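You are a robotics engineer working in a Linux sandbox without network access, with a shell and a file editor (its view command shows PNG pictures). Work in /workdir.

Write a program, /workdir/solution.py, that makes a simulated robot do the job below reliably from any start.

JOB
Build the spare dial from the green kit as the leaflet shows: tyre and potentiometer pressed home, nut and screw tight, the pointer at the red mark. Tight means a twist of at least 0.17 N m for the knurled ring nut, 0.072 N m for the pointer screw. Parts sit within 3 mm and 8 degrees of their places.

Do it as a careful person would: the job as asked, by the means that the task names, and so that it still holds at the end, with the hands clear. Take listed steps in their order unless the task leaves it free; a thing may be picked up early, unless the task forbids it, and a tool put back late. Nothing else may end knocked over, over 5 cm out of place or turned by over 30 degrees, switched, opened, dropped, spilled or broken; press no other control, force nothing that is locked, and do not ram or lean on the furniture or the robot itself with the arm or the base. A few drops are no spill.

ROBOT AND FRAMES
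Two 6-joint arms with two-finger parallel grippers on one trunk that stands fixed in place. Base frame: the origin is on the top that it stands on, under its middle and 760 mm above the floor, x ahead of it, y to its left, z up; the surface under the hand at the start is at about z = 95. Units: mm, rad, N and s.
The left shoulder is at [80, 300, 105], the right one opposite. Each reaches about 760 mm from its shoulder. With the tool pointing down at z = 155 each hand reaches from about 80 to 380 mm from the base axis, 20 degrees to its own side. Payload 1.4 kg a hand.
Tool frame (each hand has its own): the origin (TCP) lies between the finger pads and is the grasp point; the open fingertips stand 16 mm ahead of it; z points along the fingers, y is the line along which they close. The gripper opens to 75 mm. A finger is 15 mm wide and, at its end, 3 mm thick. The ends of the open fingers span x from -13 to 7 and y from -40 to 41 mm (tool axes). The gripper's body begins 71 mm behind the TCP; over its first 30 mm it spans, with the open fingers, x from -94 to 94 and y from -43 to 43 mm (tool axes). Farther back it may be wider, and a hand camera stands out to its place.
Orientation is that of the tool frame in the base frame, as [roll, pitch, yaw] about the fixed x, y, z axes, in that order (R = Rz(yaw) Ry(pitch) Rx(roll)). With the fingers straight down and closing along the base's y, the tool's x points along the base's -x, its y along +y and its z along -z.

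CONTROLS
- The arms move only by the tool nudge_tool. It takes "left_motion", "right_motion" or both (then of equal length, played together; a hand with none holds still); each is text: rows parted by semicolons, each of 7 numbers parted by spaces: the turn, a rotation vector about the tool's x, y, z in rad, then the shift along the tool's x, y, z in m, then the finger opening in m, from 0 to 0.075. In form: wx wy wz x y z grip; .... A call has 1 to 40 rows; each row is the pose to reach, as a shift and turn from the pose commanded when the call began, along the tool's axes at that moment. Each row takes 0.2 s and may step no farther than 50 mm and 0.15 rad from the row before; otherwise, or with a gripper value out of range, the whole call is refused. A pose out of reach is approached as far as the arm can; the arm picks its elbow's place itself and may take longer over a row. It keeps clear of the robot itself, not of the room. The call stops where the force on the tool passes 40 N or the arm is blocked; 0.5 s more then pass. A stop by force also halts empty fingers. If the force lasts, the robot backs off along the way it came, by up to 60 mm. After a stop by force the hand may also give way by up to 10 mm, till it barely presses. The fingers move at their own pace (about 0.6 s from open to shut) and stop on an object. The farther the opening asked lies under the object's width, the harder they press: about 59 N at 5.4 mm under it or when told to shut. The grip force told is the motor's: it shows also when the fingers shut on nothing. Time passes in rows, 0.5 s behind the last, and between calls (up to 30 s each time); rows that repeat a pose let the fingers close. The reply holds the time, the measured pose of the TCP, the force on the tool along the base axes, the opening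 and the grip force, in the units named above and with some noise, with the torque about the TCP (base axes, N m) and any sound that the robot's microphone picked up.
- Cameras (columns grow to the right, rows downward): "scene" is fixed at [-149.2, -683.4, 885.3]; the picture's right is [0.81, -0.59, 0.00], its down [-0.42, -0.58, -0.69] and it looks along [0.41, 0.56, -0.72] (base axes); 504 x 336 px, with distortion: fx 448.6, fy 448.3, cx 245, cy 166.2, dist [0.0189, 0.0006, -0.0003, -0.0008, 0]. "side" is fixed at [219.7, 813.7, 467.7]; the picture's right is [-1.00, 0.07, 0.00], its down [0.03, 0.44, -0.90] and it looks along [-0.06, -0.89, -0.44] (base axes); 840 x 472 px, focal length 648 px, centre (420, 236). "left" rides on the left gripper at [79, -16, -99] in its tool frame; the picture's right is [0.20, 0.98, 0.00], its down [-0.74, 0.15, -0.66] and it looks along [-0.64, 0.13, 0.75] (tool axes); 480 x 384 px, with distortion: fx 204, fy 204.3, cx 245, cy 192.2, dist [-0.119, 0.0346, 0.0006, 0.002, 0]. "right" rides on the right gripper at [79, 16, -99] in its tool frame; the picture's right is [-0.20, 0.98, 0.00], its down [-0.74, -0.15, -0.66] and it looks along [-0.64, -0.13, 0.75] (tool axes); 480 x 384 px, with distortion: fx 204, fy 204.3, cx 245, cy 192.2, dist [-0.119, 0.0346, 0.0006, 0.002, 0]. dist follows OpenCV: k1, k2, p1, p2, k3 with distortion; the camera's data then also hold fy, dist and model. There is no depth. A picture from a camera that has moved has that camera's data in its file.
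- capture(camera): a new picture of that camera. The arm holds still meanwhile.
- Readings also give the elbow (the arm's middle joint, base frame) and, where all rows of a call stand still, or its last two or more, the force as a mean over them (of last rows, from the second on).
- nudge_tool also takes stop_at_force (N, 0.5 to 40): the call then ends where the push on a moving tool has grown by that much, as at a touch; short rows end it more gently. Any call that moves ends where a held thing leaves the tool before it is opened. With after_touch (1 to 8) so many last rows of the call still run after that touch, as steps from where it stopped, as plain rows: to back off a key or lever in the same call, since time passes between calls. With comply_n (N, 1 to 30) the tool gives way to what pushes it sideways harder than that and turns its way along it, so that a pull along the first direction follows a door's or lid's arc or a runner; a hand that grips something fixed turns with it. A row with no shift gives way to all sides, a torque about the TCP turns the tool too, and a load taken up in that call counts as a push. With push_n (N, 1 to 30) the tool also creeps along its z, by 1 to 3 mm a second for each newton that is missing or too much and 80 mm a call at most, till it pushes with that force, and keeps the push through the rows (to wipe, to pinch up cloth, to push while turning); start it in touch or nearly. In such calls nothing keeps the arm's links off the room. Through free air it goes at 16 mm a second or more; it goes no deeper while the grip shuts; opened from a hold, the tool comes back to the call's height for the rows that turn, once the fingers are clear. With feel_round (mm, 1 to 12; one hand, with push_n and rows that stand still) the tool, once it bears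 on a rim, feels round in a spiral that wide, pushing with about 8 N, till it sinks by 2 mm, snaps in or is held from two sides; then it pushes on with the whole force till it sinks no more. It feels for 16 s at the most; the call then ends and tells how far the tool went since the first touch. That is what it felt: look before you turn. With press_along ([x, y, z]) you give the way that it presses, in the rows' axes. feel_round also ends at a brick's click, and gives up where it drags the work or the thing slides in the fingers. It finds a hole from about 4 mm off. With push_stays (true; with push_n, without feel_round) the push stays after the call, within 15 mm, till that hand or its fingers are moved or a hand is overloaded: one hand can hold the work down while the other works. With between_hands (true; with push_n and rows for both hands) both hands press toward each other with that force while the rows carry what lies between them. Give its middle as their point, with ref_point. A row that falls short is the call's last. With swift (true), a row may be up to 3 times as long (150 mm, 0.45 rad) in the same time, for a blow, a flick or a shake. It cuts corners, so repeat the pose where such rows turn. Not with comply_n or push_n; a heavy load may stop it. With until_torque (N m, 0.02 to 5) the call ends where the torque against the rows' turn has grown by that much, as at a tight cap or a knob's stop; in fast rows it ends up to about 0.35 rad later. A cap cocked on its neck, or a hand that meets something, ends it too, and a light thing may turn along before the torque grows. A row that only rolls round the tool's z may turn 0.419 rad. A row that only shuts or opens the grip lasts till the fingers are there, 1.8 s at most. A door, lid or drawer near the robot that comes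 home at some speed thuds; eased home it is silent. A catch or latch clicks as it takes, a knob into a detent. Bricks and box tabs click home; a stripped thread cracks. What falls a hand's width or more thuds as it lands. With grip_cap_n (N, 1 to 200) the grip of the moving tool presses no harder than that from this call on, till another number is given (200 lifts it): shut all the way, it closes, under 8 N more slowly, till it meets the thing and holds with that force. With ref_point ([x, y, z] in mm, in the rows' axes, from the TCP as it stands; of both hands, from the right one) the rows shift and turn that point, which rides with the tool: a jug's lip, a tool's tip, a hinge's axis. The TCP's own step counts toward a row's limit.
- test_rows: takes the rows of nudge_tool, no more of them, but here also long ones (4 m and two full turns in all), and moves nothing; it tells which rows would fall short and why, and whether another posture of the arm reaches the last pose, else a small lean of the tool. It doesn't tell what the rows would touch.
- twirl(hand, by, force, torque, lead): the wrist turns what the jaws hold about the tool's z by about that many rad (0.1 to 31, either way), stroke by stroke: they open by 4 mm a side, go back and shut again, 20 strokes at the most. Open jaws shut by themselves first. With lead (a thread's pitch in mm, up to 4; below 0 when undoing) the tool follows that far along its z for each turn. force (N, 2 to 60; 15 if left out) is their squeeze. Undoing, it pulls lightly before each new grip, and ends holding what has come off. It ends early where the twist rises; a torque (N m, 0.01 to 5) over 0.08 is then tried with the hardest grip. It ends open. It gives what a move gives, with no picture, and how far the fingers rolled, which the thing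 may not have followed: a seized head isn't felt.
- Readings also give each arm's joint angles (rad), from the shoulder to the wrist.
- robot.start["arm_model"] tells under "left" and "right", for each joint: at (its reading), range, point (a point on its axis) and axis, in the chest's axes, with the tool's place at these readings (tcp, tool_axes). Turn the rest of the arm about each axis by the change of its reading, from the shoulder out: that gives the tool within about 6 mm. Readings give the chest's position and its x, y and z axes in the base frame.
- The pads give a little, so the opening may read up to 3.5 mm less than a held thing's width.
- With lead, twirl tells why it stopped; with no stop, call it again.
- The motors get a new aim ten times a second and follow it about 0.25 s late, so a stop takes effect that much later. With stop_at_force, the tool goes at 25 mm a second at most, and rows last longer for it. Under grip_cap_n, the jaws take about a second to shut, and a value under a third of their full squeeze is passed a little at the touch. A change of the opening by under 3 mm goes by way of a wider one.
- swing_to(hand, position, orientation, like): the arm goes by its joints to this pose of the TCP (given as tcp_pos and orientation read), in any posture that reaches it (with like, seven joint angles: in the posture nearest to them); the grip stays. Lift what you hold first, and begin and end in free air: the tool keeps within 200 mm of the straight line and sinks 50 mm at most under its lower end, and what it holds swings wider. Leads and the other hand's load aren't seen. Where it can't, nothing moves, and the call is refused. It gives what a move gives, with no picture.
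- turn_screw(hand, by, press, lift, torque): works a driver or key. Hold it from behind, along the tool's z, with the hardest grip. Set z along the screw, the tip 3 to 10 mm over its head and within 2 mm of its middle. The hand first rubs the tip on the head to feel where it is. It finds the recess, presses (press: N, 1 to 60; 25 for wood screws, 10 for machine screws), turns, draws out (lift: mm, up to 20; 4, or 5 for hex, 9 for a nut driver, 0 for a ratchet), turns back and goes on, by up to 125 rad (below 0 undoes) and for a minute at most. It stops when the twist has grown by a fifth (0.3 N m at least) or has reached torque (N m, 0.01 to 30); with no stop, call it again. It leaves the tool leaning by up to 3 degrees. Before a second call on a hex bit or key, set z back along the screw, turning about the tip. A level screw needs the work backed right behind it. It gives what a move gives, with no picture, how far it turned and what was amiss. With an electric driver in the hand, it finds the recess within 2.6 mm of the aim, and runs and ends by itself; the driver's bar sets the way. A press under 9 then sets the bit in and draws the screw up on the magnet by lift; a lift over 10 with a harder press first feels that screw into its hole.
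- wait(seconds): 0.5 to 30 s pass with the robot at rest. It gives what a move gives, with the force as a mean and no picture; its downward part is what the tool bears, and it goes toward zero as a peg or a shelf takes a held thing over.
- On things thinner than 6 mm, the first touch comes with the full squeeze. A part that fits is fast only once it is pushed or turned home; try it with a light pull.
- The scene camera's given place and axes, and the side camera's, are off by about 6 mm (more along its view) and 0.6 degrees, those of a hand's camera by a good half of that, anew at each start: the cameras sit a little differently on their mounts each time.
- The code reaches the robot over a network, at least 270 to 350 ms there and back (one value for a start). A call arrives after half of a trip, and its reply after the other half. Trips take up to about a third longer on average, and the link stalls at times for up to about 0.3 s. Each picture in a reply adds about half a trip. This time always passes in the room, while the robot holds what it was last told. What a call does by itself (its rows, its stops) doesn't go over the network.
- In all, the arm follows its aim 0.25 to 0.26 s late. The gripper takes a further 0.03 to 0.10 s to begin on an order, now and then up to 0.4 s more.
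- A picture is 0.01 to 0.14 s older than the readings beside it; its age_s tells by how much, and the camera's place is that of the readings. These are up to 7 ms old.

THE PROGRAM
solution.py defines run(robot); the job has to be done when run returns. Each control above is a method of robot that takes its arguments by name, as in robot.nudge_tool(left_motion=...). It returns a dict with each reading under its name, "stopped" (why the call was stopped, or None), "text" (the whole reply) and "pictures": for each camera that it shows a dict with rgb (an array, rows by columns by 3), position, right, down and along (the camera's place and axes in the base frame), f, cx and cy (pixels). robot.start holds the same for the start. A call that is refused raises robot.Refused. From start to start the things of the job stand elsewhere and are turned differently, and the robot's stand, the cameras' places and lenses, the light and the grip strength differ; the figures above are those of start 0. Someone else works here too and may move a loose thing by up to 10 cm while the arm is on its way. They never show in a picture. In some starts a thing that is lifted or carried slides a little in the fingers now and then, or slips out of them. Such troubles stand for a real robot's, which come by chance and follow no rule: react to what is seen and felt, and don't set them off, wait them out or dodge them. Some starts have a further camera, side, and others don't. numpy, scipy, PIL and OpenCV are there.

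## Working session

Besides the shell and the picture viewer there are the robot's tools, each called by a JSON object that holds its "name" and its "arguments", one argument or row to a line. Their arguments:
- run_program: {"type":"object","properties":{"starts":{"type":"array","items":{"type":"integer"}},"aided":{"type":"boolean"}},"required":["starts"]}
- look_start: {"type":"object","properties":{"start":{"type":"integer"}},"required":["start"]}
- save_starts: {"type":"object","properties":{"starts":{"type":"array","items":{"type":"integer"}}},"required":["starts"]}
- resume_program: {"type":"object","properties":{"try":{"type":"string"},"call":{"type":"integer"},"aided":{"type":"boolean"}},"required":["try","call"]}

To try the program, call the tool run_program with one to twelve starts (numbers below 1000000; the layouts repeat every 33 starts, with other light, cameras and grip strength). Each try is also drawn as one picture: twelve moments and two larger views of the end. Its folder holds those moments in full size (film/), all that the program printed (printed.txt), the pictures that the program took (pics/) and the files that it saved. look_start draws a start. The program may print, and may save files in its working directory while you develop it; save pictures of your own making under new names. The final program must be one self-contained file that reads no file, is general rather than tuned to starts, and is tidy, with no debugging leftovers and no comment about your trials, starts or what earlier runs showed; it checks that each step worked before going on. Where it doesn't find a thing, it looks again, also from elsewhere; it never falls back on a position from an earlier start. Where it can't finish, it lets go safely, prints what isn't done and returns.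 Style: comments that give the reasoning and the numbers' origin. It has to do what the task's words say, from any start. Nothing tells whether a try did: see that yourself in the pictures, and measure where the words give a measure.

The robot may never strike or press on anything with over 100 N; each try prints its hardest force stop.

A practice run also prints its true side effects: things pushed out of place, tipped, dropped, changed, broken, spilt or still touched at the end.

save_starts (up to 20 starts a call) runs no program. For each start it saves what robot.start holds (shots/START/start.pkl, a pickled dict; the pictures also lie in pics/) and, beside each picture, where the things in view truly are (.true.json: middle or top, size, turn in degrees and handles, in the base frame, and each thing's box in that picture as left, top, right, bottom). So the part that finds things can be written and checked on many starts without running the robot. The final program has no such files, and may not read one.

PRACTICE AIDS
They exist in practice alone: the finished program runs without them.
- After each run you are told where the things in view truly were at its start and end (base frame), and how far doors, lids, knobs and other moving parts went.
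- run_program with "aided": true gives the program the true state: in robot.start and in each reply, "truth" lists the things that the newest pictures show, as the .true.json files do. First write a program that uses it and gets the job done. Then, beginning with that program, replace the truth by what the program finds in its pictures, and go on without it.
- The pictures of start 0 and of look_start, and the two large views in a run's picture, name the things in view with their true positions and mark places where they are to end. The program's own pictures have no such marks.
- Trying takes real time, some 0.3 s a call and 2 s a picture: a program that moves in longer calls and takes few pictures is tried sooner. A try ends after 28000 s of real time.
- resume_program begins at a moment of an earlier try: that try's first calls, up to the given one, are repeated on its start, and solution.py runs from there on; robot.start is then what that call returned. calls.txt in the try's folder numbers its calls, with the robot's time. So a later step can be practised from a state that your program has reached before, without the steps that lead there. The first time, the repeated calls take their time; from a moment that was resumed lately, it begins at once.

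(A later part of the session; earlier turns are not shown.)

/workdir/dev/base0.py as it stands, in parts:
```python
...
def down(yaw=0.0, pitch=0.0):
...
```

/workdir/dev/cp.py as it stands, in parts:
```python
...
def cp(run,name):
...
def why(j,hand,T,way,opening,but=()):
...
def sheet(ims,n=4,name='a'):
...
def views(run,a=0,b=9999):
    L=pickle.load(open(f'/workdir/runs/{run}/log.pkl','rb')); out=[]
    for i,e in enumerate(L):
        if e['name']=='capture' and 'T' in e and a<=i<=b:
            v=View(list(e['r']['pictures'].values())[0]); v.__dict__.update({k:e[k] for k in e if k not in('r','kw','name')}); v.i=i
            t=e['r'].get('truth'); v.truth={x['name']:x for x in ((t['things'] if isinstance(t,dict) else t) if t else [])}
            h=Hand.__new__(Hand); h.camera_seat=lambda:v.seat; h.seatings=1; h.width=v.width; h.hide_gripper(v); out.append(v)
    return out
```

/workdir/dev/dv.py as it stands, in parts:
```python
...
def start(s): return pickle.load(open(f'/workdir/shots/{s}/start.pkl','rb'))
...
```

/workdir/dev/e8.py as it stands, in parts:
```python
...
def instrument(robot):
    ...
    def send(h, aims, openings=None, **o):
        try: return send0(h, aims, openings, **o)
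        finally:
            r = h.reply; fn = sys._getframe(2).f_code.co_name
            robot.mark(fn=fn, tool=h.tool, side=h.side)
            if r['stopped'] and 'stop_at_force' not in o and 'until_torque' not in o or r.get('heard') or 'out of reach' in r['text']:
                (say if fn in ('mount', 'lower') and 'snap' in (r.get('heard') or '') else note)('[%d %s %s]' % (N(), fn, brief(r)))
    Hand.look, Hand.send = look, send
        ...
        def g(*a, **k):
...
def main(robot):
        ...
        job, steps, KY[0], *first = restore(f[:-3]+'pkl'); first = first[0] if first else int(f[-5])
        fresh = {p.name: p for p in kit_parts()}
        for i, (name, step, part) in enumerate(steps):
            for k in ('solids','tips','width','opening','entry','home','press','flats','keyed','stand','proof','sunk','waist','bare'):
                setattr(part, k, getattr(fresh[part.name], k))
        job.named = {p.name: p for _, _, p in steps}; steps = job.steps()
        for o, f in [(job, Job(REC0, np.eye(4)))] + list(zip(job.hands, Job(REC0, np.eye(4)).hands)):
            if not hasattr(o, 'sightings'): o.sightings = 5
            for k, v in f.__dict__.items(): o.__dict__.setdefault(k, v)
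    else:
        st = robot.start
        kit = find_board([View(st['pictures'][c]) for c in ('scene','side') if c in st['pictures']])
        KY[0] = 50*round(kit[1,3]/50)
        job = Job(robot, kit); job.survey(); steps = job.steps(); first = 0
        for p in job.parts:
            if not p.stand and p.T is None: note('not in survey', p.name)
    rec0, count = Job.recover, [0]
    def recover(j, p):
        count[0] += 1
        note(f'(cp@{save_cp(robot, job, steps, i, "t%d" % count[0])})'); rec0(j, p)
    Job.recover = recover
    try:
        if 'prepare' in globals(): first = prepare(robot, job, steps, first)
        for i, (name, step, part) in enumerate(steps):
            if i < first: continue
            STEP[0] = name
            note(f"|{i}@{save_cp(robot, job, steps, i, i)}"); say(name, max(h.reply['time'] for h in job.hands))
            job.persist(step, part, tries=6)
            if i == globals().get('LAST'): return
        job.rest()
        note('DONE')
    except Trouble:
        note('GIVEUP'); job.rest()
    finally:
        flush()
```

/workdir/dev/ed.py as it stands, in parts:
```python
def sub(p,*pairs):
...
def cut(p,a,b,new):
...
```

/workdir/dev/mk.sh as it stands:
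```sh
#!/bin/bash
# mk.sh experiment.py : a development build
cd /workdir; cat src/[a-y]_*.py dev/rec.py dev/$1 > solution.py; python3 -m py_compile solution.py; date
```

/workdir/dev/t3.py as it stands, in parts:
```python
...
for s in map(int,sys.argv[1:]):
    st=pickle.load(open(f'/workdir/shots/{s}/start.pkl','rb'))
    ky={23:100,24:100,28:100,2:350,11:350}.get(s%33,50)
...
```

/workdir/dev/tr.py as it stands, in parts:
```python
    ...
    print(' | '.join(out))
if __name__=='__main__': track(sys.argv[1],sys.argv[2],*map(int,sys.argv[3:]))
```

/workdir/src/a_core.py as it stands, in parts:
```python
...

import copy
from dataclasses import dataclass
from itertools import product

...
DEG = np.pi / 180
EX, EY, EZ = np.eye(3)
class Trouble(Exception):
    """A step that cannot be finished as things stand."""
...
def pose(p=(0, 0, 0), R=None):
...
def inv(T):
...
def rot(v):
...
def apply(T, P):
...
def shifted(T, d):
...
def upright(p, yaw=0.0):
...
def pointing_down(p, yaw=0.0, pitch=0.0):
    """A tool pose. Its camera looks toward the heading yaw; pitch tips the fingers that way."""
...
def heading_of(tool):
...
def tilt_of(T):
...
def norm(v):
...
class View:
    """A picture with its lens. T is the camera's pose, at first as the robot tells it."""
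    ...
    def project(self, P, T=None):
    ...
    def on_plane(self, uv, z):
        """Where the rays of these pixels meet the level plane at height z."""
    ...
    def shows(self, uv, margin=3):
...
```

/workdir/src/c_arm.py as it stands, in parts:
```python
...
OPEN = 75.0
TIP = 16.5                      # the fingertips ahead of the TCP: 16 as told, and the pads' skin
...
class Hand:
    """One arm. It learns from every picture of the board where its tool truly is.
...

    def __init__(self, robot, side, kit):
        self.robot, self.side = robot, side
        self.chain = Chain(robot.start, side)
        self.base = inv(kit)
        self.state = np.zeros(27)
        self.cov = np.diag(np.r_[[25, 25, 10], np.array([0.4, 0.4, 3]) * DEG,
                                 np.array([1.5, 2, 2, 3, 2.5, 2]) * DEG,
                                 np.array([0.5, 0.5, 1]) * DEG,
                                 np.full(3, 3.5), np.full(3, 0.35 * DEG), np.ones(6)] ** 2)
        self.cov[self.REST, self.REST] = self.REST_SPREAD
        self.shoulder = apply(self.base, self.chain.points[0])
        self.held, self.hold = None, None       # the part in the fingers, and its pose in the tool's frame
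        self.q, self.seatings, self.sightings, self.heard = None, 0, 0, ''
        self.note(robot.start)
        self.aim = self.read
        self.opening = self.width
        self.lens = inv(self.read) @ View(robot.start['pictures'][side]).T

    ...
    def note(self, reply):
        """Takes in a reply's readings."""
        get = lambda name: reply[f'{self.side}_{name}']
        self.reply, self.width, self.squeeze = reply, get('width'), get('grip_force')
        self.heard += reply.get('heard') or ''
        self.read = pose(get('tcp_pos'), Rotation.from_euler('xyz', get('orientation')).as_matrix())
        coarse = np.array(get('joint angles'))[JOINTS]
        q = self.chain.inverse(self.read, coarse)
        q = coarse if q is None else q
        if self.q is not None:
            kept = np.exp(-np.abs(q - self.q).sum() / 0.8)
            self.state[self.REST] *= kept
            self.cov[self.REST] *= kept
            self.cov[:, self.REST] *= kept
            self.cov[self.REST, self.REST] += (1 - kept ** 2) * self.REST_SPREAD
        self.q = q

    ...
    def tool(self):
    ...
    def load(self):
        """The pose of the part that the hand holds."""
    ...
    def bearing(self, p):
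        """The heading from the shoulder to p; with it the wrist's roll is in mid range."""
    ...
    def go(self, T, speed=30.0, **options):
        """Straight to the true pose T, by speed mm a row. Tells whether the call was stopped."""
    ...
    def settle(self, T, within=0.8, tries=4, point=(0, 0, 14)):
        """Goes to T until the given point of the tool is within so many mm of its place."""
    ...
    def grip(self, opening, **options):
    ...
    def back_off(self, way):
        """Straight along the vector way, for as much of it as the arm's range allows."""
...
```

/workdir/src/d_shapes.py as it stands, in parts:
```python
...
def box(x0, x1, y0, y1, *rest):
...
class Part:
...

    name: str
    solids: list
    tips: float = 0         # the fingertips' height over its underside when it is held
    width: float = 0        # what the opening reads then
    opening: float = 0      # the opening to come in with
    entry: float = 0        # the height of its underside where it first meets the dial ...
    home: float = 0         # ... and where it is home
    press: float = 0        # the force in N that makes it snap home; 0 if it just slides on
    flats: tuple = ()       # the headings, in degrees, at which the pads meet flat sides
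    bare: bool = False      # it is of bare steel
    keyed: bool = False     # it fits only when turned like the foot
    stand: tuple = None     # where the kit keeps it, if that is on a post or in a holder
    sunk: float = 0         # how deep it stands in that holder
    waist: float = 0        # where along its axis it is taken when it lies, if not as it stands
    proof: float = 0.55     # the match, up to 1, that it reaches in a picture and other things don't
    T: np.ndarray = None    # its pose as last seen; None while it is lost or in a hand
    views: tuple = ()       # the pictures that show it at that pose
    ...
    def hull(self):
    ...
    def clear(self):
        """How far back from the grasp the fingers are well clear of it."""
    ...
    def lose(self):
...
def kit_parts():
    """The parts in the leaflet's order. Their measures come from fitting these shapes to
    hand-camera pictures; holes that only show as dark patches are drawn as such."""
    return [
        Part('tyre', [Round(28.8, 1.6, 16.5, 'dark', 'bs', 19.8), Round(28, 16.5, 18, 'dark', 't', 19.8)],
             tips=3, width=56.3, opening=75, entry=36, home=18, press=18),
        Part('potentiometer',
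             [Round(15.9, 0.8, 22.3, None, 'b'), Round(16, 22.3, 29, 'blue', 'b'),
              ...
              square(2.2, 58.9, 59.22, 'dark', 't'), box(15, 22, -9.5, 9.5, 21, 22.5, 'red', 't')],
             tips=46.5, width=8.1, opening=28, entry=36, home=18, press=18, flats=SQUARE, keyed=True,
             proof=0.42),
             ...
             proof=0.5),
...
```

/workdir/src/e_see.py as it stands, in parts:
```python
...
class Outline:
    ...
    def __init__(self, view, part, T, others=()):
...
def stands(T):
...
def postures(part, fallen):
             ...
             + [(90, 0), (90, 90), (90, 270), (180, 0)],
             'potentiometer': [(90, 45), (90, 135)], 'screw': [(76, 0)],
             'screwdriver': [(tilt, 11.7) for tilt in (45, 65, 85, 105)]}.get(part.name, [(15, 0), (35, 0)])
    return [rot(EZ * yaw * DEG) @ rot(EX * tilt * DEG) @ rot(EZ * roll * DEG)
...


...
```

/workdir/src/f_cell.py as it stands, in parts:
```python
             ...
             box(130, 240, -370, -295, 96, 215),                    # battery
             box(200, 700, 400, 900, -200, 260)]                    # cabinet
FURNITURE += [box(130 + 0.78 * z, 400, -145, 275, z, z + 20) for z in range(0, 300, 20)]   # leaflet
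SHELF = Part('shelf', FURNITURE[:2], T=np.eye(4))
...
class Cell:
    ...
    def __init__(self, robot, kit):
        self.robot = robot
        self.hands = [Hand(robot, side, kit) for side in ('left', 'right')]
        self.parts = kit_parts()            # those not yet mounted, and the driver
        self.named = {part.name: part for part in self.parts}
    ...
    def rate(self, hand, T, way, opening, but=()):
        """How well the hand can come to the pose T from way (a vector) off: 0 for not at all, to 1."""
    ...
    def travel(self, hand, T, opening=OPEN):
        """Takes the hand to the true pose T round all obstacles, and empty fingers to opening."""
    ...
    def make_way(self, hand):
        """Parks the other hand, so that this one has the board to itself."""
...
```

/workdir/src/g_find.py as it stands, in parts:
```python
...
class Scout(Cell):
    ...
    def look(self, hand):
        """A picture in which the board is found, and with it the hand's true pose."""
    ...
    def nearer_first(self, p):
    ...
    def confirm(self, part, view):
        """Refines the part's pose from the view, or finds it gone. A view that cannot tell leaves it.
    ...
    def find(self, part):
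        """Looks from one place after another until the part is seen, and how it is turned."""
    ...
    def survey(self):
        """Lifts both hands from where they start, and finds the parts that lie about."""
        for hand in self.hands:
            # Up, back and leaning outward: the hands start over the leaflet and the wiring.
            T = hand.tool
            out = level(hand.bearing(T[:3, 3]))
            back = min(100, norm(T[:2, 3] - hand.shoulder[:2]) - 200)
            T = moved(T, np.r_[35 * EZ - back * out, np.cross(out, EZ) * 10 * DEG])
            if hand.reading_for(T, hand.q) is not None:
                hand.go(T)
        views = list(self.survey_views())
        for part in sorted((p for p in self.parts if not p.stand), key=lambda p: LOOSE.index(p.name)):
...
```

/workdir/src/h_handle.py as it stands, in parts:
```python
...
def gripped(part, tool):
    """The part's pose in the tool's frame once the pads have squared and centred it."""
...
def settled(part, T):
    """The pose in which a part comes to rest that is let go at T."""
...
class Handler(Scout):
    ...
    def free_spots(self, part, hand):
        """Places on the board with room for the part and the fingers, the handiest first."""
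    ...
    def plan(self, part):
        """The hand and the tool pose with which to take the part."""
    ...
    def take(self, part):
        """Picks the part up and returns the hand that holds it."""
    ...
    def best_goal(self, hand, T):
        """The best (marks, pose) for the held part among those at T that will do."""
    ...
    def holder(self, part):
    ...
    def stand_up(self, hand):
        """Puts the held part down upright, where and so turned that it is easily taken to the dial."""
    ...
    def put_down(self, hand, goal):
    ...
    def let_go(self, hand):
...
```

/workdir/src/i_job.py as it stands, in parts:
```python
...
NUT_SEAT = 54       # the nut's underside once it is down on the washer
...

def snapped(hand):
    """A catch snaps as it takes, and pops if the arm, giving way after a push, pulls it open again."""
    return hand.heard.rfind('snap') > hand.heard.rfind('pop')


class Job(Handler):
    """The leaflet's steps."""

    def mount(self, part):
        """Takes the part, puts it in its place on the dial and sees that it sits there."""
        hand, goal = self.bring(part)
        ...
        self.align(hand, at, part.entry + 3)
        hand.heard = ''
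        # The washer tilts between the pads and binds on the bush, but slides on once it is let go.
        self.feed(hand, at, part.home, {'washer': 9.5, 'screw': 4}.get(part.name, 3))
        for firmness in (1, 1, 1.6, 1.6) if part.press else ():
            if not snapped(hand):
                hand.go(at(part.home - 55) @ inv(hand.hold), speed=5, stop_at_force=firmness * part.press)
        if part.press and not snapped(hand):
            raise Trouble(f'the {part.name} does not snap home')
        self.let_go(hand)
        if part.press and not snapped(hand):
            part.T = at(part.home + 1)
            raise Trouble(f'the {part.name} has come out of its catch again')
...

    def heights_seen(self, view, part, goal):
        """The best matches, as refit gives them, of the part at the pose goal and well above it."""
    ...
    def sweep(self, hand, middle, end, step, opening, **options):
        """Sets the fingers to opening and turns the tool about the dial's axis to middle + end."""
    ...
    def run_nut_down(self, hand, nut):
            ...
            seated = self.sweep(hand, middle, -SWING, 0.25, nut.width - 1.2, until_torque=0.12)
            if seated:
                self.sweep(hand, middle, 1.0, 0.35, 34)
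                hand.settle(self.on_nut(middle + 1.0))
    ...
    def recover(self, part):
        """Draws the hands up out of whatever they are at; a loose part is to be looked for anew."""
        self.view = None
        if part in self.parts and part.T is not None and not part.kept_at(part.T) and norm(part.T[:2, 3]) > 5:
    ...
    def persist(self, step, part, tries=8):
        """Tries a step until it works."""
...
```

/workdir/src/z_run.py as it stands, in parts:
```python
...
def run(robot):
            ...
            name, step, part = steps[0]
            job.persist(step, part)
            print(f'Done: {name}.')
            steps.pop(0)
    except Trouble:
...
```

View /workdir/v/a.png

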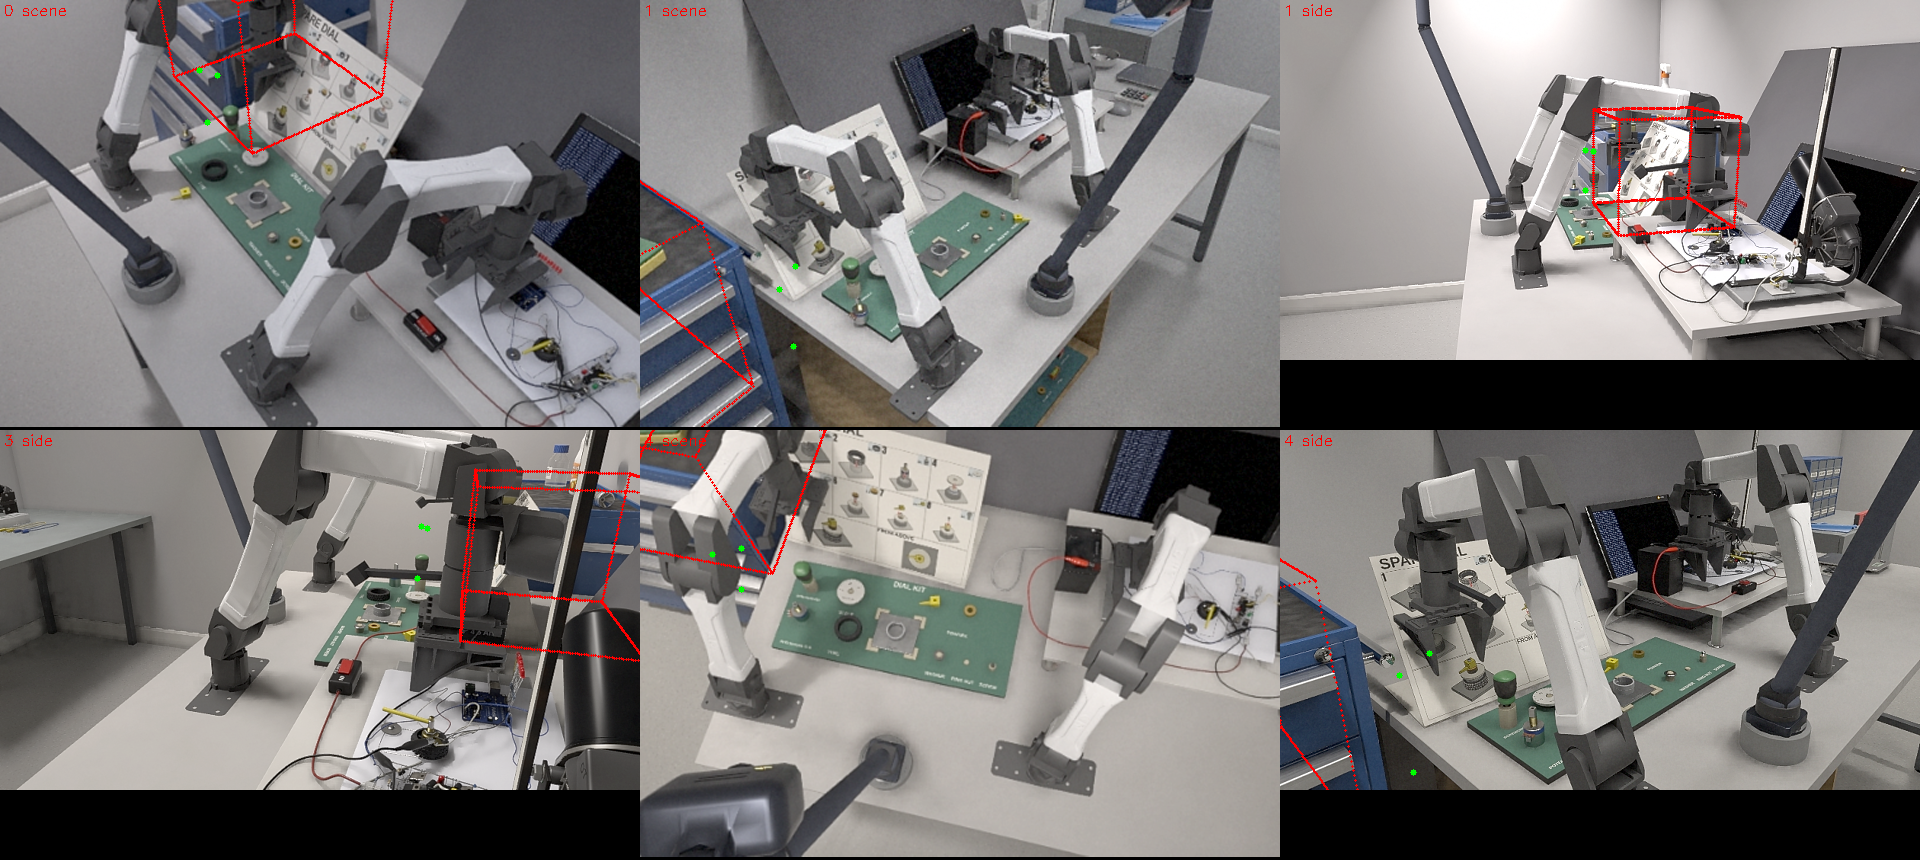

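```bash
cd /workdir/dev; cat > t4.py <<'E'
exec(open('cp.py').read())
def getv(s,c):
    st=pickle.load(open(f'/workdir/shots/{s}/start.pkl','rb'))
    if c not in st['pictures']: return None
    ky={23:100,24:100,28:100,2:350,11:350}.get(s%33,50)
    v=View(st['pictures'][c]); v.T=pose((-265,-ky,0))@v.T; return v
if __name__=='__main__':
    out=[]
    for s in range(33):
        for c in ('scene','side'):
            v=getv(s,c)
            if v is None: continue
            P=np.array([130,400,180.]); uv=v.project(P)
            if not v.shows(uv,25): continue
            R=int(130*v.f[0]/norm(v.T[:3,3]-P)); 
            pad=cv2.copyMakeBorder(v.rgb,R,R,R,R,0); u,w=uv.astype(int)
            im=cv2.resize((255*(pad[w:w+2*R,u:u+2*R]/255.)**.7).astype(np.uint8),(320,320),interpolation=cv2.INTER_CUBIC)
            blue=(im[...,2].astype(int)-im[...,0]>40).mean()
            cv2.putText(im,f'{s} {c} {u-R},{w-R} k{2*R/320:.3f}',(3,15),0,.5,(255,0,0),1)
            out.append((blue,im))
    out.sort(key=lambda x:-x[0]); print(len(out)); sheet([o[1] for o in out[:15]],5)
E
python3 t4.py
```

```text
57
```

View /workdir/v/a.png

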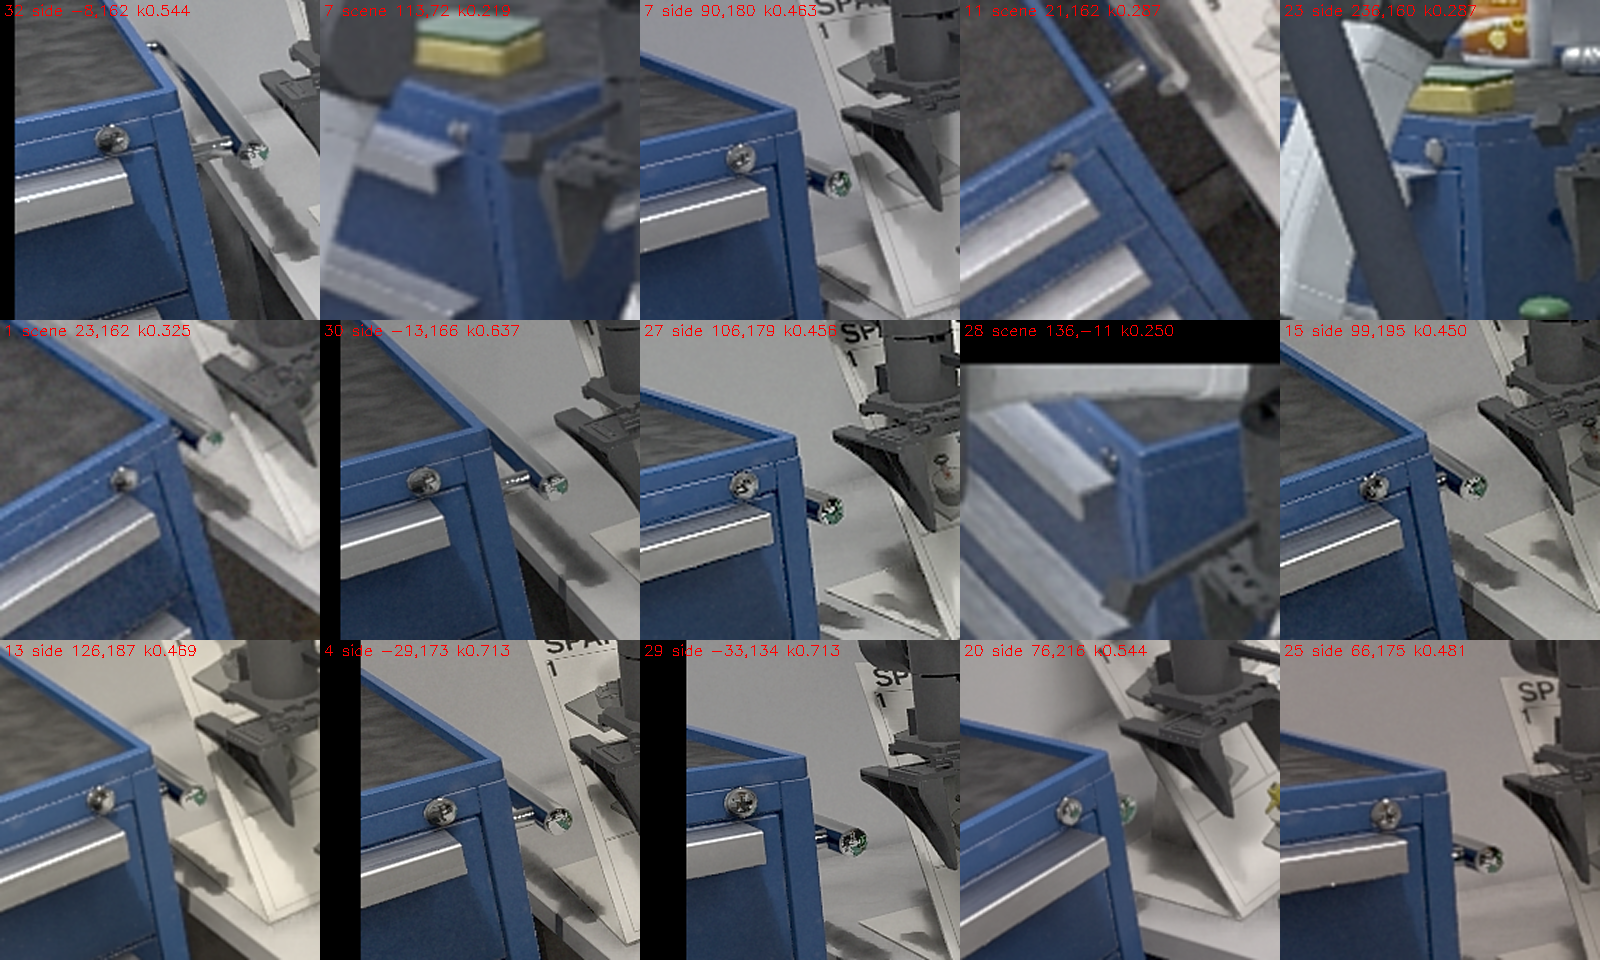

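```bash
cd /workdir/dev; cat > t5.py <<'E'
src=open('t4.py').read().split("if __name__")[0]; exec(src)
# (start, cam, u0, v0, k, tile col,row)
T=[(32,'side',-6,162,.544,0,0),(7,'scene',113,72,.219,1,0),(7,'side',90,180,.463,2,0),(11,'scene',21,162,.287,3,0),(23,'side',236,160,.287,4,0),(1,'scene',23,162,.325,0,1),(30,'side',-13,166,.637,1,1),(28,'scene',136,-11,.25,3,1),(20,'side',76,216,.544,3,2),(25,'side',66,175,.481,4,2)]
pts={'corner':[(176,92),(497,108),(795,108),(1102,103),(1478,120),(166,421),(488,430),(1140,445),(1106,752),(1444,772)],
'bar':[(253,153),None,(838,183),(1173,82),None,(211,438),(554,486),None,(1126,808),(1490,857)],
'pull':[(131,200),(433,190),(768,214),(1100,218),(1415,200),(159,535),(448,534),(1080,518),(1107,865),(1408,868)]}
for n,ps in pts.items():
    A=np.zeros((3,3)); b=np.zeros(3); rays=[]
    for t,p in zip(T,ps):
        if p is None: continue
        v=getv(*t[:2]); uv=np.array([t[2]+(p[0]-320*t[5])*t[4],t[3]+(p[1]-320*t[6])*t[4]])
        d=v.on_plane(uv,0)-v.T[:3,3]; d/=norm(d); M=np.eye(3)-np.outer(d,d); A+=M; b+=M@v.T[:3,3]; rays.append((M,v.T[:3,3]))
    X=np.linalg.solve(A,b); print(n,X.round(),[round(norm(M@(X-o))) for M,o in rays])
E
python3 t5.py
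```

```text
corner [148. 385. 214.] [12, 11, 5, 10, 5, 10, 5, 7, 4, 15]
bar [207. 327. 125.] [13, 6, 8, 14, 4, 4, 11]
pull [114. 431. 150.] [13, 9, 6, 5, 9, 11, 4, 11, 6, 12]
```

```bash
cd /workdir; cp -r src old/src_032; cat dev/ed.py; cat > /tmp/p1.py <<'E'
exec(open('/workdir/dev/ed.py').read())
sub('f_cell',"""             box(200, 700, 400, 900, -200, 260)]                    # cabinet
""","""             box(140, 700, 378, 900, -200, 222),                    # cabinet ...
             box(105, 150, 415, 900, -200, 190), box(195, 600, 312, 380, 110, 140)]     # its handles
""")
sub('d_shapes',"tips=46.5, width=8.1","tips=48, width=8.1")
# one log of the catches' sounds for both hands
sub('a_core',"import copy\n","import copy\nimport re\n")
sub('c_arm',"""    def __init__(self, robot, side, kit):
        self.robot, self.side = robot, side
""","""    def __init__(self, robot, side, kit, sounds):
        self.robot, self.side, self.sounds = robot, side, sounds
""")
sub('c_arm',"self.q, self.seatings, self.sightings, self.heard = None, 0, 0, ''","self.q, self.seatings, self.sightings = None, 0, 0")
sub('c_arm',"        self.heard += reply.get('heard') or ''\n","        self.sounds += re.findall('snap|pop', reply.get('heard') or '')\n")
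sub('f_cell',"""        self.hands = [Hand(robot, side, kit) for side in ('left', 'right')]
""","""        self.sounds = []                    # what has been heard of the catches, in its order
        self.hands = [Hand(robot, side, kit, self.sounds) for side in ('left', 'right')]
""")
sub('i_job','''def snapped(hand):
    """A catch snaps as it takes, and pops if the arm, giving way after a push, pulls it open again."""
    return hand.heard.rfind('snap') > hand.heard.rfind('pop')


''','')
sub('i_job','''    def mount(self, part):
''','''    def heard(self, sound):
        """Whether this was the last sound of a catch: it snaps as it takes, and pops if it lets go."""
        return self.sounds[-1:] == [sound]

    def press(self, hand, T):
        """Pushes on from the tool pose T until a catch snaps. Tells whether one did.

        The catches take with 10 to 15 N, for which the soft arm must aim far beyond them."""
        for force in (18, 18, 29, 29):
            if not self.heard('snap') and not hand.go(shifted(T, -55 * EZ), speed=5, stop_at_force=force):
                hand.go(hand.tool)          # the rows ran out first, and the push would stay
        return self.heard('snap')

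    def keep_home(self, potentiometer):
        """Work on its shaft may pull the potentiometer out of its catch. Then the shut fingers
        push it in again by the top of the dial."""
        hand = self.nearer_first(np.zeros(2))[0]
        if potentiometer in self.parts or not self.heard('pop') or hand.held:
            return
        top = max(solid.z1 for solid in self.dial.solids) + TIP
        over = lambda z: pointing_down((*self.dial.T[:2, 3], top + z), hand.bearing(np.zeros(2)))
        self.make_way(hand)
        self.travel(hand, over(20), 0)
        self.look(hand)
        hand.settle(over(6))
        if not self.press(hand, over(0)):
            print('Not done: a catch has popped open and does not snap again.')
            self.sounds.clear()
        hand.back_off(30 * EZ)

    def mount(self, part):
''')
sub('i_job',"""        hand.heard = ''
""","""        if part.snaps:
            self.sounds.clear()
""")
sub('i_job',"""        for firmness in (1, 1, 1.6, 1.6) if part.press else ():
            if not snapped(hand):
                hand.go(at(part.home - 55) @ inv(hand.hold), speed=5, stop_at_force=firmness * part.press)
        if part.press and not snapped(hand):
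            raise Trouble(f'the {part.name} does not snap home')
        self.let_go(hand)
        if part.press and not snapped(hand):
""","""        if part.name == 'nut' and hand.load[2, 3] < NUT_SEAT + 3:
            self.turn_over(hand)
            raise Trouble('the nut slid past its thread, and has been turned over')
        if part.snaps and not self.press(hand, at(part.home) @ inv(hand.hold)):
            raise Trouble(f'the {part.name} does not snap home')
        self.let_go(hand)
        if part.snaps and self.heard('pop'):
""")
sub('i_job',"""    def heights_seen(self""",'''    def turn_over(self, hand):
        """The nut's faces look alike, but its thread takes from one only, and a fall may flip it.
        A hand can tip it by less than a quarter turn, so it goes by way of standing on its rim."""
        nut = hand.held
        hand.back_off(35 * EZ)
        self.stand_up(hand)
        self.find(nut)
        nut.T = nut.T @ pose(np.ptp(nut.hull[:, 2]) * EZ, rot(np.pi * EX))
        for _ in range(2):
            self.stand_up(self.take(nut))

    def heights_seen(self''')
sub('i_job',"""            if seated:
                self.sweep(hand, middle, 1.0""","""            if self.heard('pop'):
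                raise Trouble('the potentiometer has come out of its catch')
            if seated:
                self.sweep(hand, middle, 1.0""")
sub('i_job','''        """Draws the hands up out of whatever they are at; a loose part is to be looked for anew."""
''','''        """Draws the hands up out of whatever they are at. A loose part is to be looked for anew, and
        one that has failed in its grip to be taken anew, unless it is hard to pick up or put down."""
''')
sub('i_job',"""        for hand in self.hands:
            if hand.tool[2, 3] < 125:
                hand.back_off(-20 * hand.tool[:3, 2])
""","""        for hand in self.hands:
            if hand.tool[2, 3] < 125:
                if not hand.held and hand.opening < hand.width - 1:     # shut on something fixed
                    hand.grip(min(hand.width + 12, OPEN))
                hand.back_off(-20 * hand.tool[:3, 2])
        if self.holder(part) and not (part.bare or part.sunk):
            self.stand_up(self.holder(part))
        self.keep_home(self.named['potentiometer'])
""")
sub('d_shapes',"    press: float = 0        # the force in N that makes it snap home; 0 if it just slides on\n","    snaps: bool = False     # it is pressed into a catch; the others just slide on\n")
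sub('d_shapes',"home=18, press=18),","home=18, snaps=True),")
sub('d_shapes',"home=18, press=18, flats","home=18, snaps=True, flats")
sub('z_run',"""            job.persist(step, part)
""","""            job.persist(step, part)
            job.persist(job.keep_home, job.named['potentiometer'])
""")
E
python3 /tmp/p1.py; grep -n "press\b" src/*.py; grep -n "snap" runs/031*/verbose.txt | head -0; cd dev; cat > t6.py <<'E'
import pickle,glob
# forces at which the catches took
for f in sorted(glob.glob('/workdir/runs/031*/log.pkl')):
    L=pickle.load(open(f,'rb'))
    print([(e.get('fn'),e['kw'].get('stop_at_force')) for e in L if 'snap' in (e['r'].get('heard') or '')],end=' ')
E
python3 t6.py
```

```text
def sub(p,*pairs):
    p='/workdir/'+p; s=open(p).read()
    for a,b in zip(pairs[::2],pairs[1::2]):
        assert a in s,(p,a); s=s.replace(a,b)
    open(p,'w').write(s)
def cut(p,a,b,new):
    p='/workdir/'+p; s=open(p).read(); i=s.index(a); j=s.index(b,i) if b else len(s)
    open(p,'w').write(s[:i]+new+s[j:])
src/d_shapes.py:138:    press: float = 0        # the force in N that makes it snap home; 0 if it just slides on
src/d_shapes.py:179:             tips=3, width=56.3, opening=75, entry=36, home=18, press=18),
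src/d_shapes.py:185:             tips=46.5, width=8.1, opening=28, entry=36, home=18, press=18, flats=SQUARE, keyed=True,
src/i_job.py:26:        for firmness in (1, 1, 1.6, 1.6) if part.press else ():
src/i_job.py:28:                hand.go(at(part.home - 55) @ inv(hand.hold), speed=5, stop_at_force=firmness * part.press)
src/i_job.py:29:        if part.press and not snapped(hand):
src/i_job.py:32:        if part.press and not snapped(hand):
src/i_job.py:263:        return [('press the tyre home', self.mount, tyre),
src/i_job.py:264:                ('press the potentiometer home', self.mount, potentiometer),
[('lower', 4.0), ('mount', 18)] [('lower', 4.0), ('lower', 4.0)] [('lower', 4.0), ('lower', 4.5)] [('lower', 4.0), ('mount', 18)] [('lower', 4.5), ('mount', 18)] [('lower', 5.0), ('mount', 18)] [('lower', 4.0), ('mount', 18)] [('lower', 4.0), ('mount', 18)] [('lower', 4.0), ('mount', 18)] [('lower', 4.0), ('lower', 4.0)] [('lower', 4.0), ('lower', 5.0)] [('lower', 4.0), ('lower', 4.0)] Traceback (most recent call last):
  File "/tmp/p1.py", line 2, in <module>
    sub('f_cell',"""             box(200, 700, 400, 900, -200, 260)]                    # cabinet
    ~~~^^^^^^^^^^^^^^^^^^^^^^^^^^^^^^^^^^^^^^^^^^^^^^^^^^^^^^^^^^^^^^^^^^^^^^^^^^^^^^^^^^^^^^^^^^
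    ""","""             box(140, 700, 378, 900, -200, 222),                    # cabinet ...
    ^^^^^^^^^^^^^^^^^^^^^^^^^^^^^^^^^^^^^^^^^^^^^^^^^^^^^^^^^^^^^^^^^^^^^^^^^^^^^^^^^^^^^^^^
                 box(105, 150, 415, 900, -200, 190), box(195, 600, 312, 380, 110, 140)]     # its handles
                 ^^^^^^^^^^^^^^^^^^^^^^^^^^^^^^^^^^^^^^^^^^^^^^^^^^^^^^^^^^^^^^^^^^^^^^^^^^^^^^^^^^^^^^^^
    """)
    ^^^^
  File "<string>", line 2, in sub
FileNotFoundError: [Errno 2] No such file or directory: '/workdir/f_cell'
```

```bash
cd /workdir; sed -i -E "s/^sub\('([a-z]_[a-z]+)',/sub('src\/\1.py',/; s/The catches take with 10 to 15 N/The catches take with up to 18 N/" /tmp/p1.py; python3 /tmp/p1.py && cat dev/rec.py | head -70; grep -n "'press'" dev/*.py | head
```

```text
# ---- development only: records every call
import pickle, time, traceback
np.set_printoptions(precision=2, suppress=True, linewidth=170)
class Recorder:
    def __init__(s, robot):
        s.robot, s.start, s.Refused, s.log = robot, robot.start, robot.Refused, [dict(name='start', r=robot.start)]
        s.truth = {}; s.see(robot.start)
    def see(s, r):
        t = r.get('truth')
        if t:
            for x in (t['things'] if isinstance(t, dict) else t): s.truth[x['name']] = x
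    def __getattr__(s, name):
        def call(**kw):
            r = getattr(s.robot, name)(**kw)
            s.log.append(dict(name=name, kw=kw, r=r)); s.see(r)
            return r
        return call
    def mark(s, **kw): s.log[-1].update(kw)
    def save(s): pickle.dump(s.log, open('log.pkl', 'wb'))
def run(robot):
    global REC
    REC = Recorder(robot); t0 = time.time()
    try: main(REC)
    except Exception: traceback.print_exc(file=__import__('sys').stdout)
    finally:
        REC.save(); print('real', round(time.time()-t0), 'cpu', round(time.process_time()))
TN={'tyre':'small tyre','potentiometer':'spare potentiometer','nut':'knurled ring nut','pointer':'spare pointer knob','scale':'scale disc','washer':'dial washer','screw':'pointer screw'}
def true_place(t,name,ky):
    c=np.array(t['centre'])-[265,ky,0]; T=upright((c[0],c[1],t['foot_top_z'][0]),(t['yaw']+90)*DEG)
    return T@pose({'pointer':(0,-12.5,0),'potentiometer':(-3,0,0)}.get(name,(0,0,0)))
def extra(r):
    return ' / '.join(l for l in r['text'].split('\n') if not l.startswith(('left','right','chest','time','stops so')))
class _P(pickle.Pickler):
    def persistent_id(s, o): return 'robot' if isinstance(o, Recorder) else o.__name__ if isinstance(o, type) and o.__name__ in globals() and o.__module__ == __name__ else None
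class _U(pickle.Unpickler):
    def persistent_load(s, k): return REC if k == 'robot' else globals()[k]
def checkpoint(name, obj):
    _P(open(f'cp_{name}.pkl', 'wb')).dump((obj, REC.truth)); print(f'[{name} at call {len(REC.log)-1}]')
def restore(path):
    obj, REC.truth = _U(open(path, 'rb')).load(); return obj
dev/e10.py:80:            for k in ('solids','tips','width','opening','entry','home','press','flats','keyed','stand','proof','sunk','waist','bare'):
dev/e11.py:80:            for k in ('solids','tips','width','opening','entry','home','press','flats','keyed','stand','proof','sunk','waist','bare'):
dev/e7.py:61:            for k in ('solids','tips','width','opening','entry','home','press','flats','keyed','stand','proof'):
dev/e8.py:80:            for k in ('solids','tips','width','opening','entry','home','press','flats','keyed','stand','proof','sunk','waist','bare'):
dev/e9.py:79:            for k in ('solids','tips','width','opening','entry','home','press','flats','keyed','stand','proof','sunk','waist','bare'):
```

```bash
cd /workdir; python3 - <<'E'
exec(open('/workdir/dev/ed.py').read())
sub('dev/e8.py',"'home','press','flats'","'home','snaps','flats'",
"fn in ('mount', 'lower')","fn in ('press', 'lower')",
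"""            for k, v in f.__dict__.items(): o.__dict__.setdefault(k, v)
""","""            for k, v in f.__dict__.items(): o.__dict__.setdefault(k, v)
        for h in job.hands: h.sounds = job.sounds
""",
"""            job.persist(step, part, tries=6)
""","""            job.persist(step, part, tries=6)
            job.persist(job.keep_home, job.named['potentiometer'], tries=2)
""")
E
cd dev; ./mk.sh e8.py; cat > t7.py <<'E'
exec(open('cp.py').read())
import time
job,parts,truth,ky=cp('032_start25','t5')
job.sounds=[]; fresh={p.name:p for p in kit_parts()}
nut=parts['nut']; nut.waist=fresh['nut'].waist
def desc(T): return f'{T[:3,3].round()} hd{heading_of(T)/DEG:.0f} lean{np.arccos(-T[2,2])/DEG:.0f} z{T[:3,2].round(2)}'
for hand0 in job.hands:
  for spot in job.free_spots(nut,hand0)[:2]:
    nut.T=upright(spot)@pose(9.1*EZ,rot(np.pi*EX))
    for k in range(3):
        t=time.time()
        try: hand,T=job.plan(nut)
        except Trouble as e: print(spot,e); break
        hold=gripped(nut,T); print(hand.side,'pick',desc(T),'part tilt %.0f'%(tilt_of(nut.T)/DEG),'hold',apply(hold,(0,0,4.6)).round(1),'%.1fs'%(time.time()-t))
        if stands(nut.T): break
        got=[]
        job.put_down=lambda h,g: got.append(g)
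        hand.held,hand.hold,nut.T=nut,hold,None
        try: job.stand_up(hand)
        except Trouble as e: print(e); hand.held=None; break
        hand.held=None; g=got[0]; print('   put',desc(g@inv(hold)),'part tilt %.0f'%(tilt_of(g)/DEG),'%.1fs'%(time.time()-t))
        nut.T=settled(nut,g)
E
python3 t7.py
```

```text
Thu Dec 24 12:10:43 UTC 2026
right pick [29. 88. 30.] hd15 lean24 z[ 0.39  0.11 -0.91] part tilt 180 hold [-0.6  0.  15.2] 50.9s
   put [  55. -202.   37.] hd90 lean33 z[-0.   -0.54 -0.84] part tilt 123 51.9s
right pick [  55. -209.   32.] hd90 lean12 z[-0.   -0.21 -0.98] part tilt 123 hold [-1.   0.   7.6] 35.8s
   put [  55. -207.   32.] hd90 lean33 z[-0.   -0.54 -0.84] part tilt 102 36.9s
right pick [  55. -210.   33.] hd90 lean12 z[-0.   -0.21 -0.98] part tilt 102 hold [-1.3  0.   8.1] 34.4s
   put [  55. -207.   32.] hd90 lean29 z[-0.   -0.48 -0.87] part tilt 85 35.8s
right pick [  9. 108.  30.] hd15 lean24 z[ 0.39  0.11 -0.91] part tilt 180 hold [-0.6  0.  15.2] 51.9s
   put [  55. -202.   37.] hd90 lean33 z[-0.   -0.54 -0.84] part tilt 123 53.0s
right pick [  55. -209.   32.] hd90 lean12 z[-0.   -0.21 -0.98] part tilt 123 hold [-1.   0.   7.6] 36.4s
   put [  55. -207.   32.] hd90 lean33 z[-0.   -0.54 -0.84] part tilt 102 37.5s
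right pick [  55. -210.   33.] hd90 lean12 z[-0.   -0.21 -0.98] part tilt 102 hold [-1.3  0.   8.1] 36.5s
   put [  55. -207.   32.] hd90 lean29 z[-0.   -0.48 -0.87] part tilt 85 37.9s
right pick [ -10. -125.   30.] hd-45 lean24 z[ 0.29 -0.29 -0.91] part tilt 180 hold [-0.6  0.  15.2] 45.0s
   put [  55. -202.   37.] hd90 lean33 z[-0.   -0.54 -0.84] part tilt 123 46.2s
right pick [  55. -209.   32.] hd90 lean12 z[-0.   -0.21 -0.98] part tilt 123 hold [-1.  -0.   7.6] 37.9s
   put [  55. -207.   32.] hd90 lean33 z[-0.   -0.54 -0.84] part tilt 102 39.1s
right pick [  55. -210.   33.] hd90 lean12 z[-0.   -0.21 -0.98] part tilt 102 hold [-1.3  0.   8.1] 36.7s
   put [  55. -207.   32.] hd90 lean29 z[-0.   -0.48 -0.87] part tilt 85 38.1s
right pick [   9. -132.   30.] hd15 lean24 z[ 0.39  0.11 -0.91] part tilt 180 hold [-0.6  0.  15.2] 40.1s
   put [  55. -202.   37.] hd90 lean33 z[-0.   -0.54 -0.84] part tilt 123 41.2s
right pick [  55. -209.   32.] hd90 lean12 z[-0.   -0.21 -0.98] part tilt 123 hold [-1.   0.   7.6] 37.3s
   put [  55. -207.   32.] hd90 lean33 z[-0.   -0.54 -0.84] part tilt 102 38.4s
right pick [  55. -210.   33.] hd90 lean12 z[-0.   -0.21 -0.98] part tilt 102 hold [-1.3  0.   8.1] 35.0s
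   put [  55. -207.   32.] hd90 lean29 z[-0.   -0.48 -0.87] part tilt 85 36.3s
```

```bash
cd /workdir; python3 - <<'E'
exec(open('/workdir/dev/ed.py').read())
cut('src/i_job.py','    def turn_over(self','    def heights_seen(self','''    def turn_over(self, hand):
        """The nut's faces look alike, but its thread takes from one only, and a fall may flip it.

        The hand can lean 40 degrees either way over the board, so it takes two swings: the first
        stands the nut on its rim, the second lays it on its other face."""
        nut = hand.held

        def leaning(spot, heading, pitch, height):      # with the pads' lower corner on the nut
            return pointing_down(spot + height * EZ, heading, pitch * DEG) @ pose((4.5, 0, 3 - TIP))

        def ease(place):
            return min(self.rate(hand, leaning(*place, pitch, height), 25 * EZ, nut.opening)
                       for pitch, height in ((-40, 6), (40, 13)))

        spot, heading = max(product(self.free_spots(nut, hand), np.arange(0, 360, 15) * DEG), key=ease)
        hand.back_off(35 * EZ)
        if ease((spot, heading)) == 0:
            raise Trouble('there is no room to turn the nut over')
        self.put_down(hand, self.best_goal(hand, upright(spot))[1])
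        self.travel(hand, leaning(spot, heading, -40, 28), nut.opening)
        if nut.T is not None and self.confirm(nut, self.look(hand)):
            spot = nut.T[:3, 3]
        nut.lose()
        for height in (4.6, 10):
            hand.settle(leaning(spot, heading, -40, height + 8), 1.2)
            hand.settle(leaning(spot, heading, -40, height))
            hand.grip(0)
            for pitch in (-40, 0, 40):
                hand.go(leaning(spot, heading, pitch, 24))
            hand.go(leaning(spot, heading, 40, -2), speed=2, stop_at_force=3)
            hand.grip(nut.opening)
            hand.go(leaning(spot, heading, 0, 20))
        hand.back_off(25 * EZ)

''')
sub('src/e_see.py',"""'potentiometer': [(90, 45), (90, 135)], 'screw': [(76, 0)],
""","""'potentiometer': [(90, 45), (90, 135)], 'screw': [(76, 0)], 'nut': [(15, 0), (35, 0), (90, 0)],
""")
E
cd dev; ./mk.sh e8.py; cat > t7.py <<'E'
exec(open('cp.py').read())
import time
for run,c in (('032_start25','t5'),('031_start39','4'),('031_start134','4'),('031_start122','4'),('031_start64','4')):
  job,parts,truth,ky=cp(run,c)
  nut=parts['nut']; nut.T=None; nut.last=None
  def leaning(spot, heading, pitch, height): return pointing_down(spot + height * EZ, heading, pitch * DEG) @ pose((4.5, 0, 3 - TIP))
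  for hand in job.hands:
    t=time.time()
    def ease(place):
        return min(job.rate(hand, leaning(*place, pitch, height), 25 * EZ, nut.opening) for pitch, height in ((-40, 6), (40, 13)))
    o=sorted(((ease(p),p[0][:2].tolist(),round(p[1]/DEG)) for p in product(job.free_spots(nut, hand), np.arange(0, 360, 15) * DEG)),reverse=True)
    print(run,hand.side,[(round(float(a),2),b,c) for a,b,c in o[:3]],sum(x[0]>0 for x in o),round(time.time()-t,1))
E
python3 t7.py
```

```text
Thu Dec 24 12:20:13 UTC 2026
032_start25 left [(0.0, [35.0, 90.0], 345), (0.0, [35.0, 90.0], 330), (0.0, [35.0, 90.0], 315)] 0 2.2
032_start25 right [(0.0, [75.0, -210.0], 345), (0.0, [75.0, -210.0], 330), (0.0, [75.0, -210.0], 315)] 0 1.9
031_start39 left [(0.0, [35.0, 90.0], 345), (0.0, [35.0, 90.0], 330), (0.0, [35.0, 90.0], 315)] 0 2.2
031_start39 right [(0.0, [75.0, -210.0], 345), (0.0, [75.0, -210.0], 330), (0.0, [75.0, -210.0], 315)] 0 1.9
031_start134 left [(1.0, [15.0, 150.0], 120), (1.0, [15.0, 90.0], 105), (1.0, [-5.0, 170.0], 120)] 10 2.6
031_start134 right [(0.0, [55.0, -150.0], 345), (0.0, [55.0, -150.0], 330), (0.0, [55.0, -150.0], 315)] 0 1.4
031_start122 left [(0.27, [-5.0, -130.0], 210), (0.0, [35.0, 170.0], 345), (0.0, [35.0, 170.0], 330)] 1 2.2
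031_start122 right [(0.0, [55.0, -170.0], 345), (0.0, [55.0, -170.0], 330), (0.0, [55.0, -170.0], 315)] 0 2.0
031_start64 left [(0.0, [35.0, 90.0], 345), (0.0, [35.0, 90.0], 330), (0.0, [35.0, 90.0], 315)] 0 2.2
031_start64 right [(0.0, [55.0, -150.0], 345), (0.0, [55.0, -150.0], 330), (0.0, [55.0, -150.0], 315)] 0 1.9
```

```bash
cd /workdir/dev; cat > t7.py <<'E'
exec(open('cp.py').read())
job,parts,truth,ky=cp('032_start25','t5')
nut=parts['nut']; nut.T=None; nut.last=None
print(job.hands[0].chain.limits.round(2).tolist())
def leaning(spot, heading, pitch, height): return pointing_down(spot + height * EZ, heading, pitch * DEG) @ pose((4.5, 0, 3 - TIP))
for hand,spot in zip(job.hands,[np.array([-5,130,12.]),np.array([15,-130,12.])]):
    print(hand.side,hand.bearing(spot)/DEG)
    for hd in range(-180,180,15):
        print(hd,[why(job,hand,leaning(spot,hd*DEG,p,h),25*EZ,38) for p,h in ((-40,6),(40,13))])
E
python3 t7.py
```

```text
[[-2.58, 3.02], [-1.54, 2.06], [0.03, 3.05], [-1.54, 1.54], [0.03, 3.11], [-2.06, 2.06]]
left -29.014279812948455
-180 ['lim5', 'lim5']
-165 ['[20.  1. 46.] lee0.28', 'lim5']
-150 ['[ 8.  1. 74.] lee0.56', 'lim5']
-135 ['[ 3.  1. 78.] lee0.59', 'lim5']
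-120 ['[-13.   1.  95.] lee0.41', '[-16.   5.  66.] lee0.07']
-105 ['[-21.   1.  84.] lee0.25', '[ 3.  5. 96.] lee0.37']
-90 ['[-21.   1.  68.] lee0.12', '[ 5.  5. 85.] lee0.65']
-75 ['[-21.   1.  56.] lee0.01', '[17.  5. 64.] lee0.52']
-60 ['lim3', '[33.  5. 31.] lee0.41']
-45 ['lim3', '[43.  5.  8.] lee0.35']
-30 ['lim3', '[45.  5.  5.] lee0.32']
-15 ['lim3', '[47.  5. 24.] lee0.34']
0 ['lim3', '[52.  5. 55.] lee0.41']
15 ['lim3', '[48.  5. 76.] lee0.51']
30 ['[-26.   1.  -5.] lee0.10', '[44.  5. 84.] lee0.64']
45 ['[-35.   1.  12.] lee0.23', '[27.  5. 96.] lee0.37']
60 ['[-23.   1.  35.] lee0.39', '[  9.   5. 101.] lee0.07']
75 ['[-24.   1.  57.] lee0.57', 'lim5']
90 ['[-1.  1. 63.] lee0.58', 'lim5']
105 ['[18.  1. 51.] lee0.28', 'lim5']
120 ['lim5', 'lim5']
135 ['lim5', 'lim5']
150 ['lim5', 'lim5']
165 ['lim5', 'lim5']
right 47.541955204321496
-180 ['[-5.  1. 46.] lee0.07', 'lim5']
-165 ['lim5', 'lim5']
-150 ['lim5', 'lim5']
-135 ['lim5', 'lim5']
-120 ['lim5', 'lim5']
-105 ['lim5', 'lim5']
-90 ['[ -5.   1. -14.] lee0.10', 'lim5']
-75 ['[ 17.   1. -16.] lee0.47', 'lim5']
-60 ['[ 24.   1. -37.] lee0.67', 'lim5']
-45 ['[ 24.   1. -30.] lee0.43', '[22.  5. 92.] lee0.17']
-30 ['[25.  1. -3.] lee0.23', '[20.  5. 91.] lee0.48']
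-15 ['[ 27.   1. -29.] lee0.05', '[21.  5. 74.] lee0.83']
0 ['lim3', '[18.  5. 73.] lee0.72']
15 ['lim3', '[16.  5. 90.] lee0.61']
30 ['lim3', '[18.  5. 89.] lee0.54']
45 ['lim3', '[21.  5. 62.] lee0.52']
60 ['lim3', '[24.  5. 37.] lee0.54']
75 ['lim3', '[21.  5. 19.] lee0.60']
90 ['lim3', '[20.  5. 10.] lee0.71']
105 ['[-21.   1.  78.] lee0.05', '[22.  5. -4.] lee0.79']
120 ['[-21.   1.  64.] lee0.22', '[ 25.   5. -11.] lee0.44']
135 ['[ 0.  1. 52.] lee0.42', '[26.  5.  0.] lee0.12']
150 ['[ 5.  1. 43.] lee0.65', 'lim5']
165 ['[-4.  1. 38.] lee0.43', 'lim5']
```

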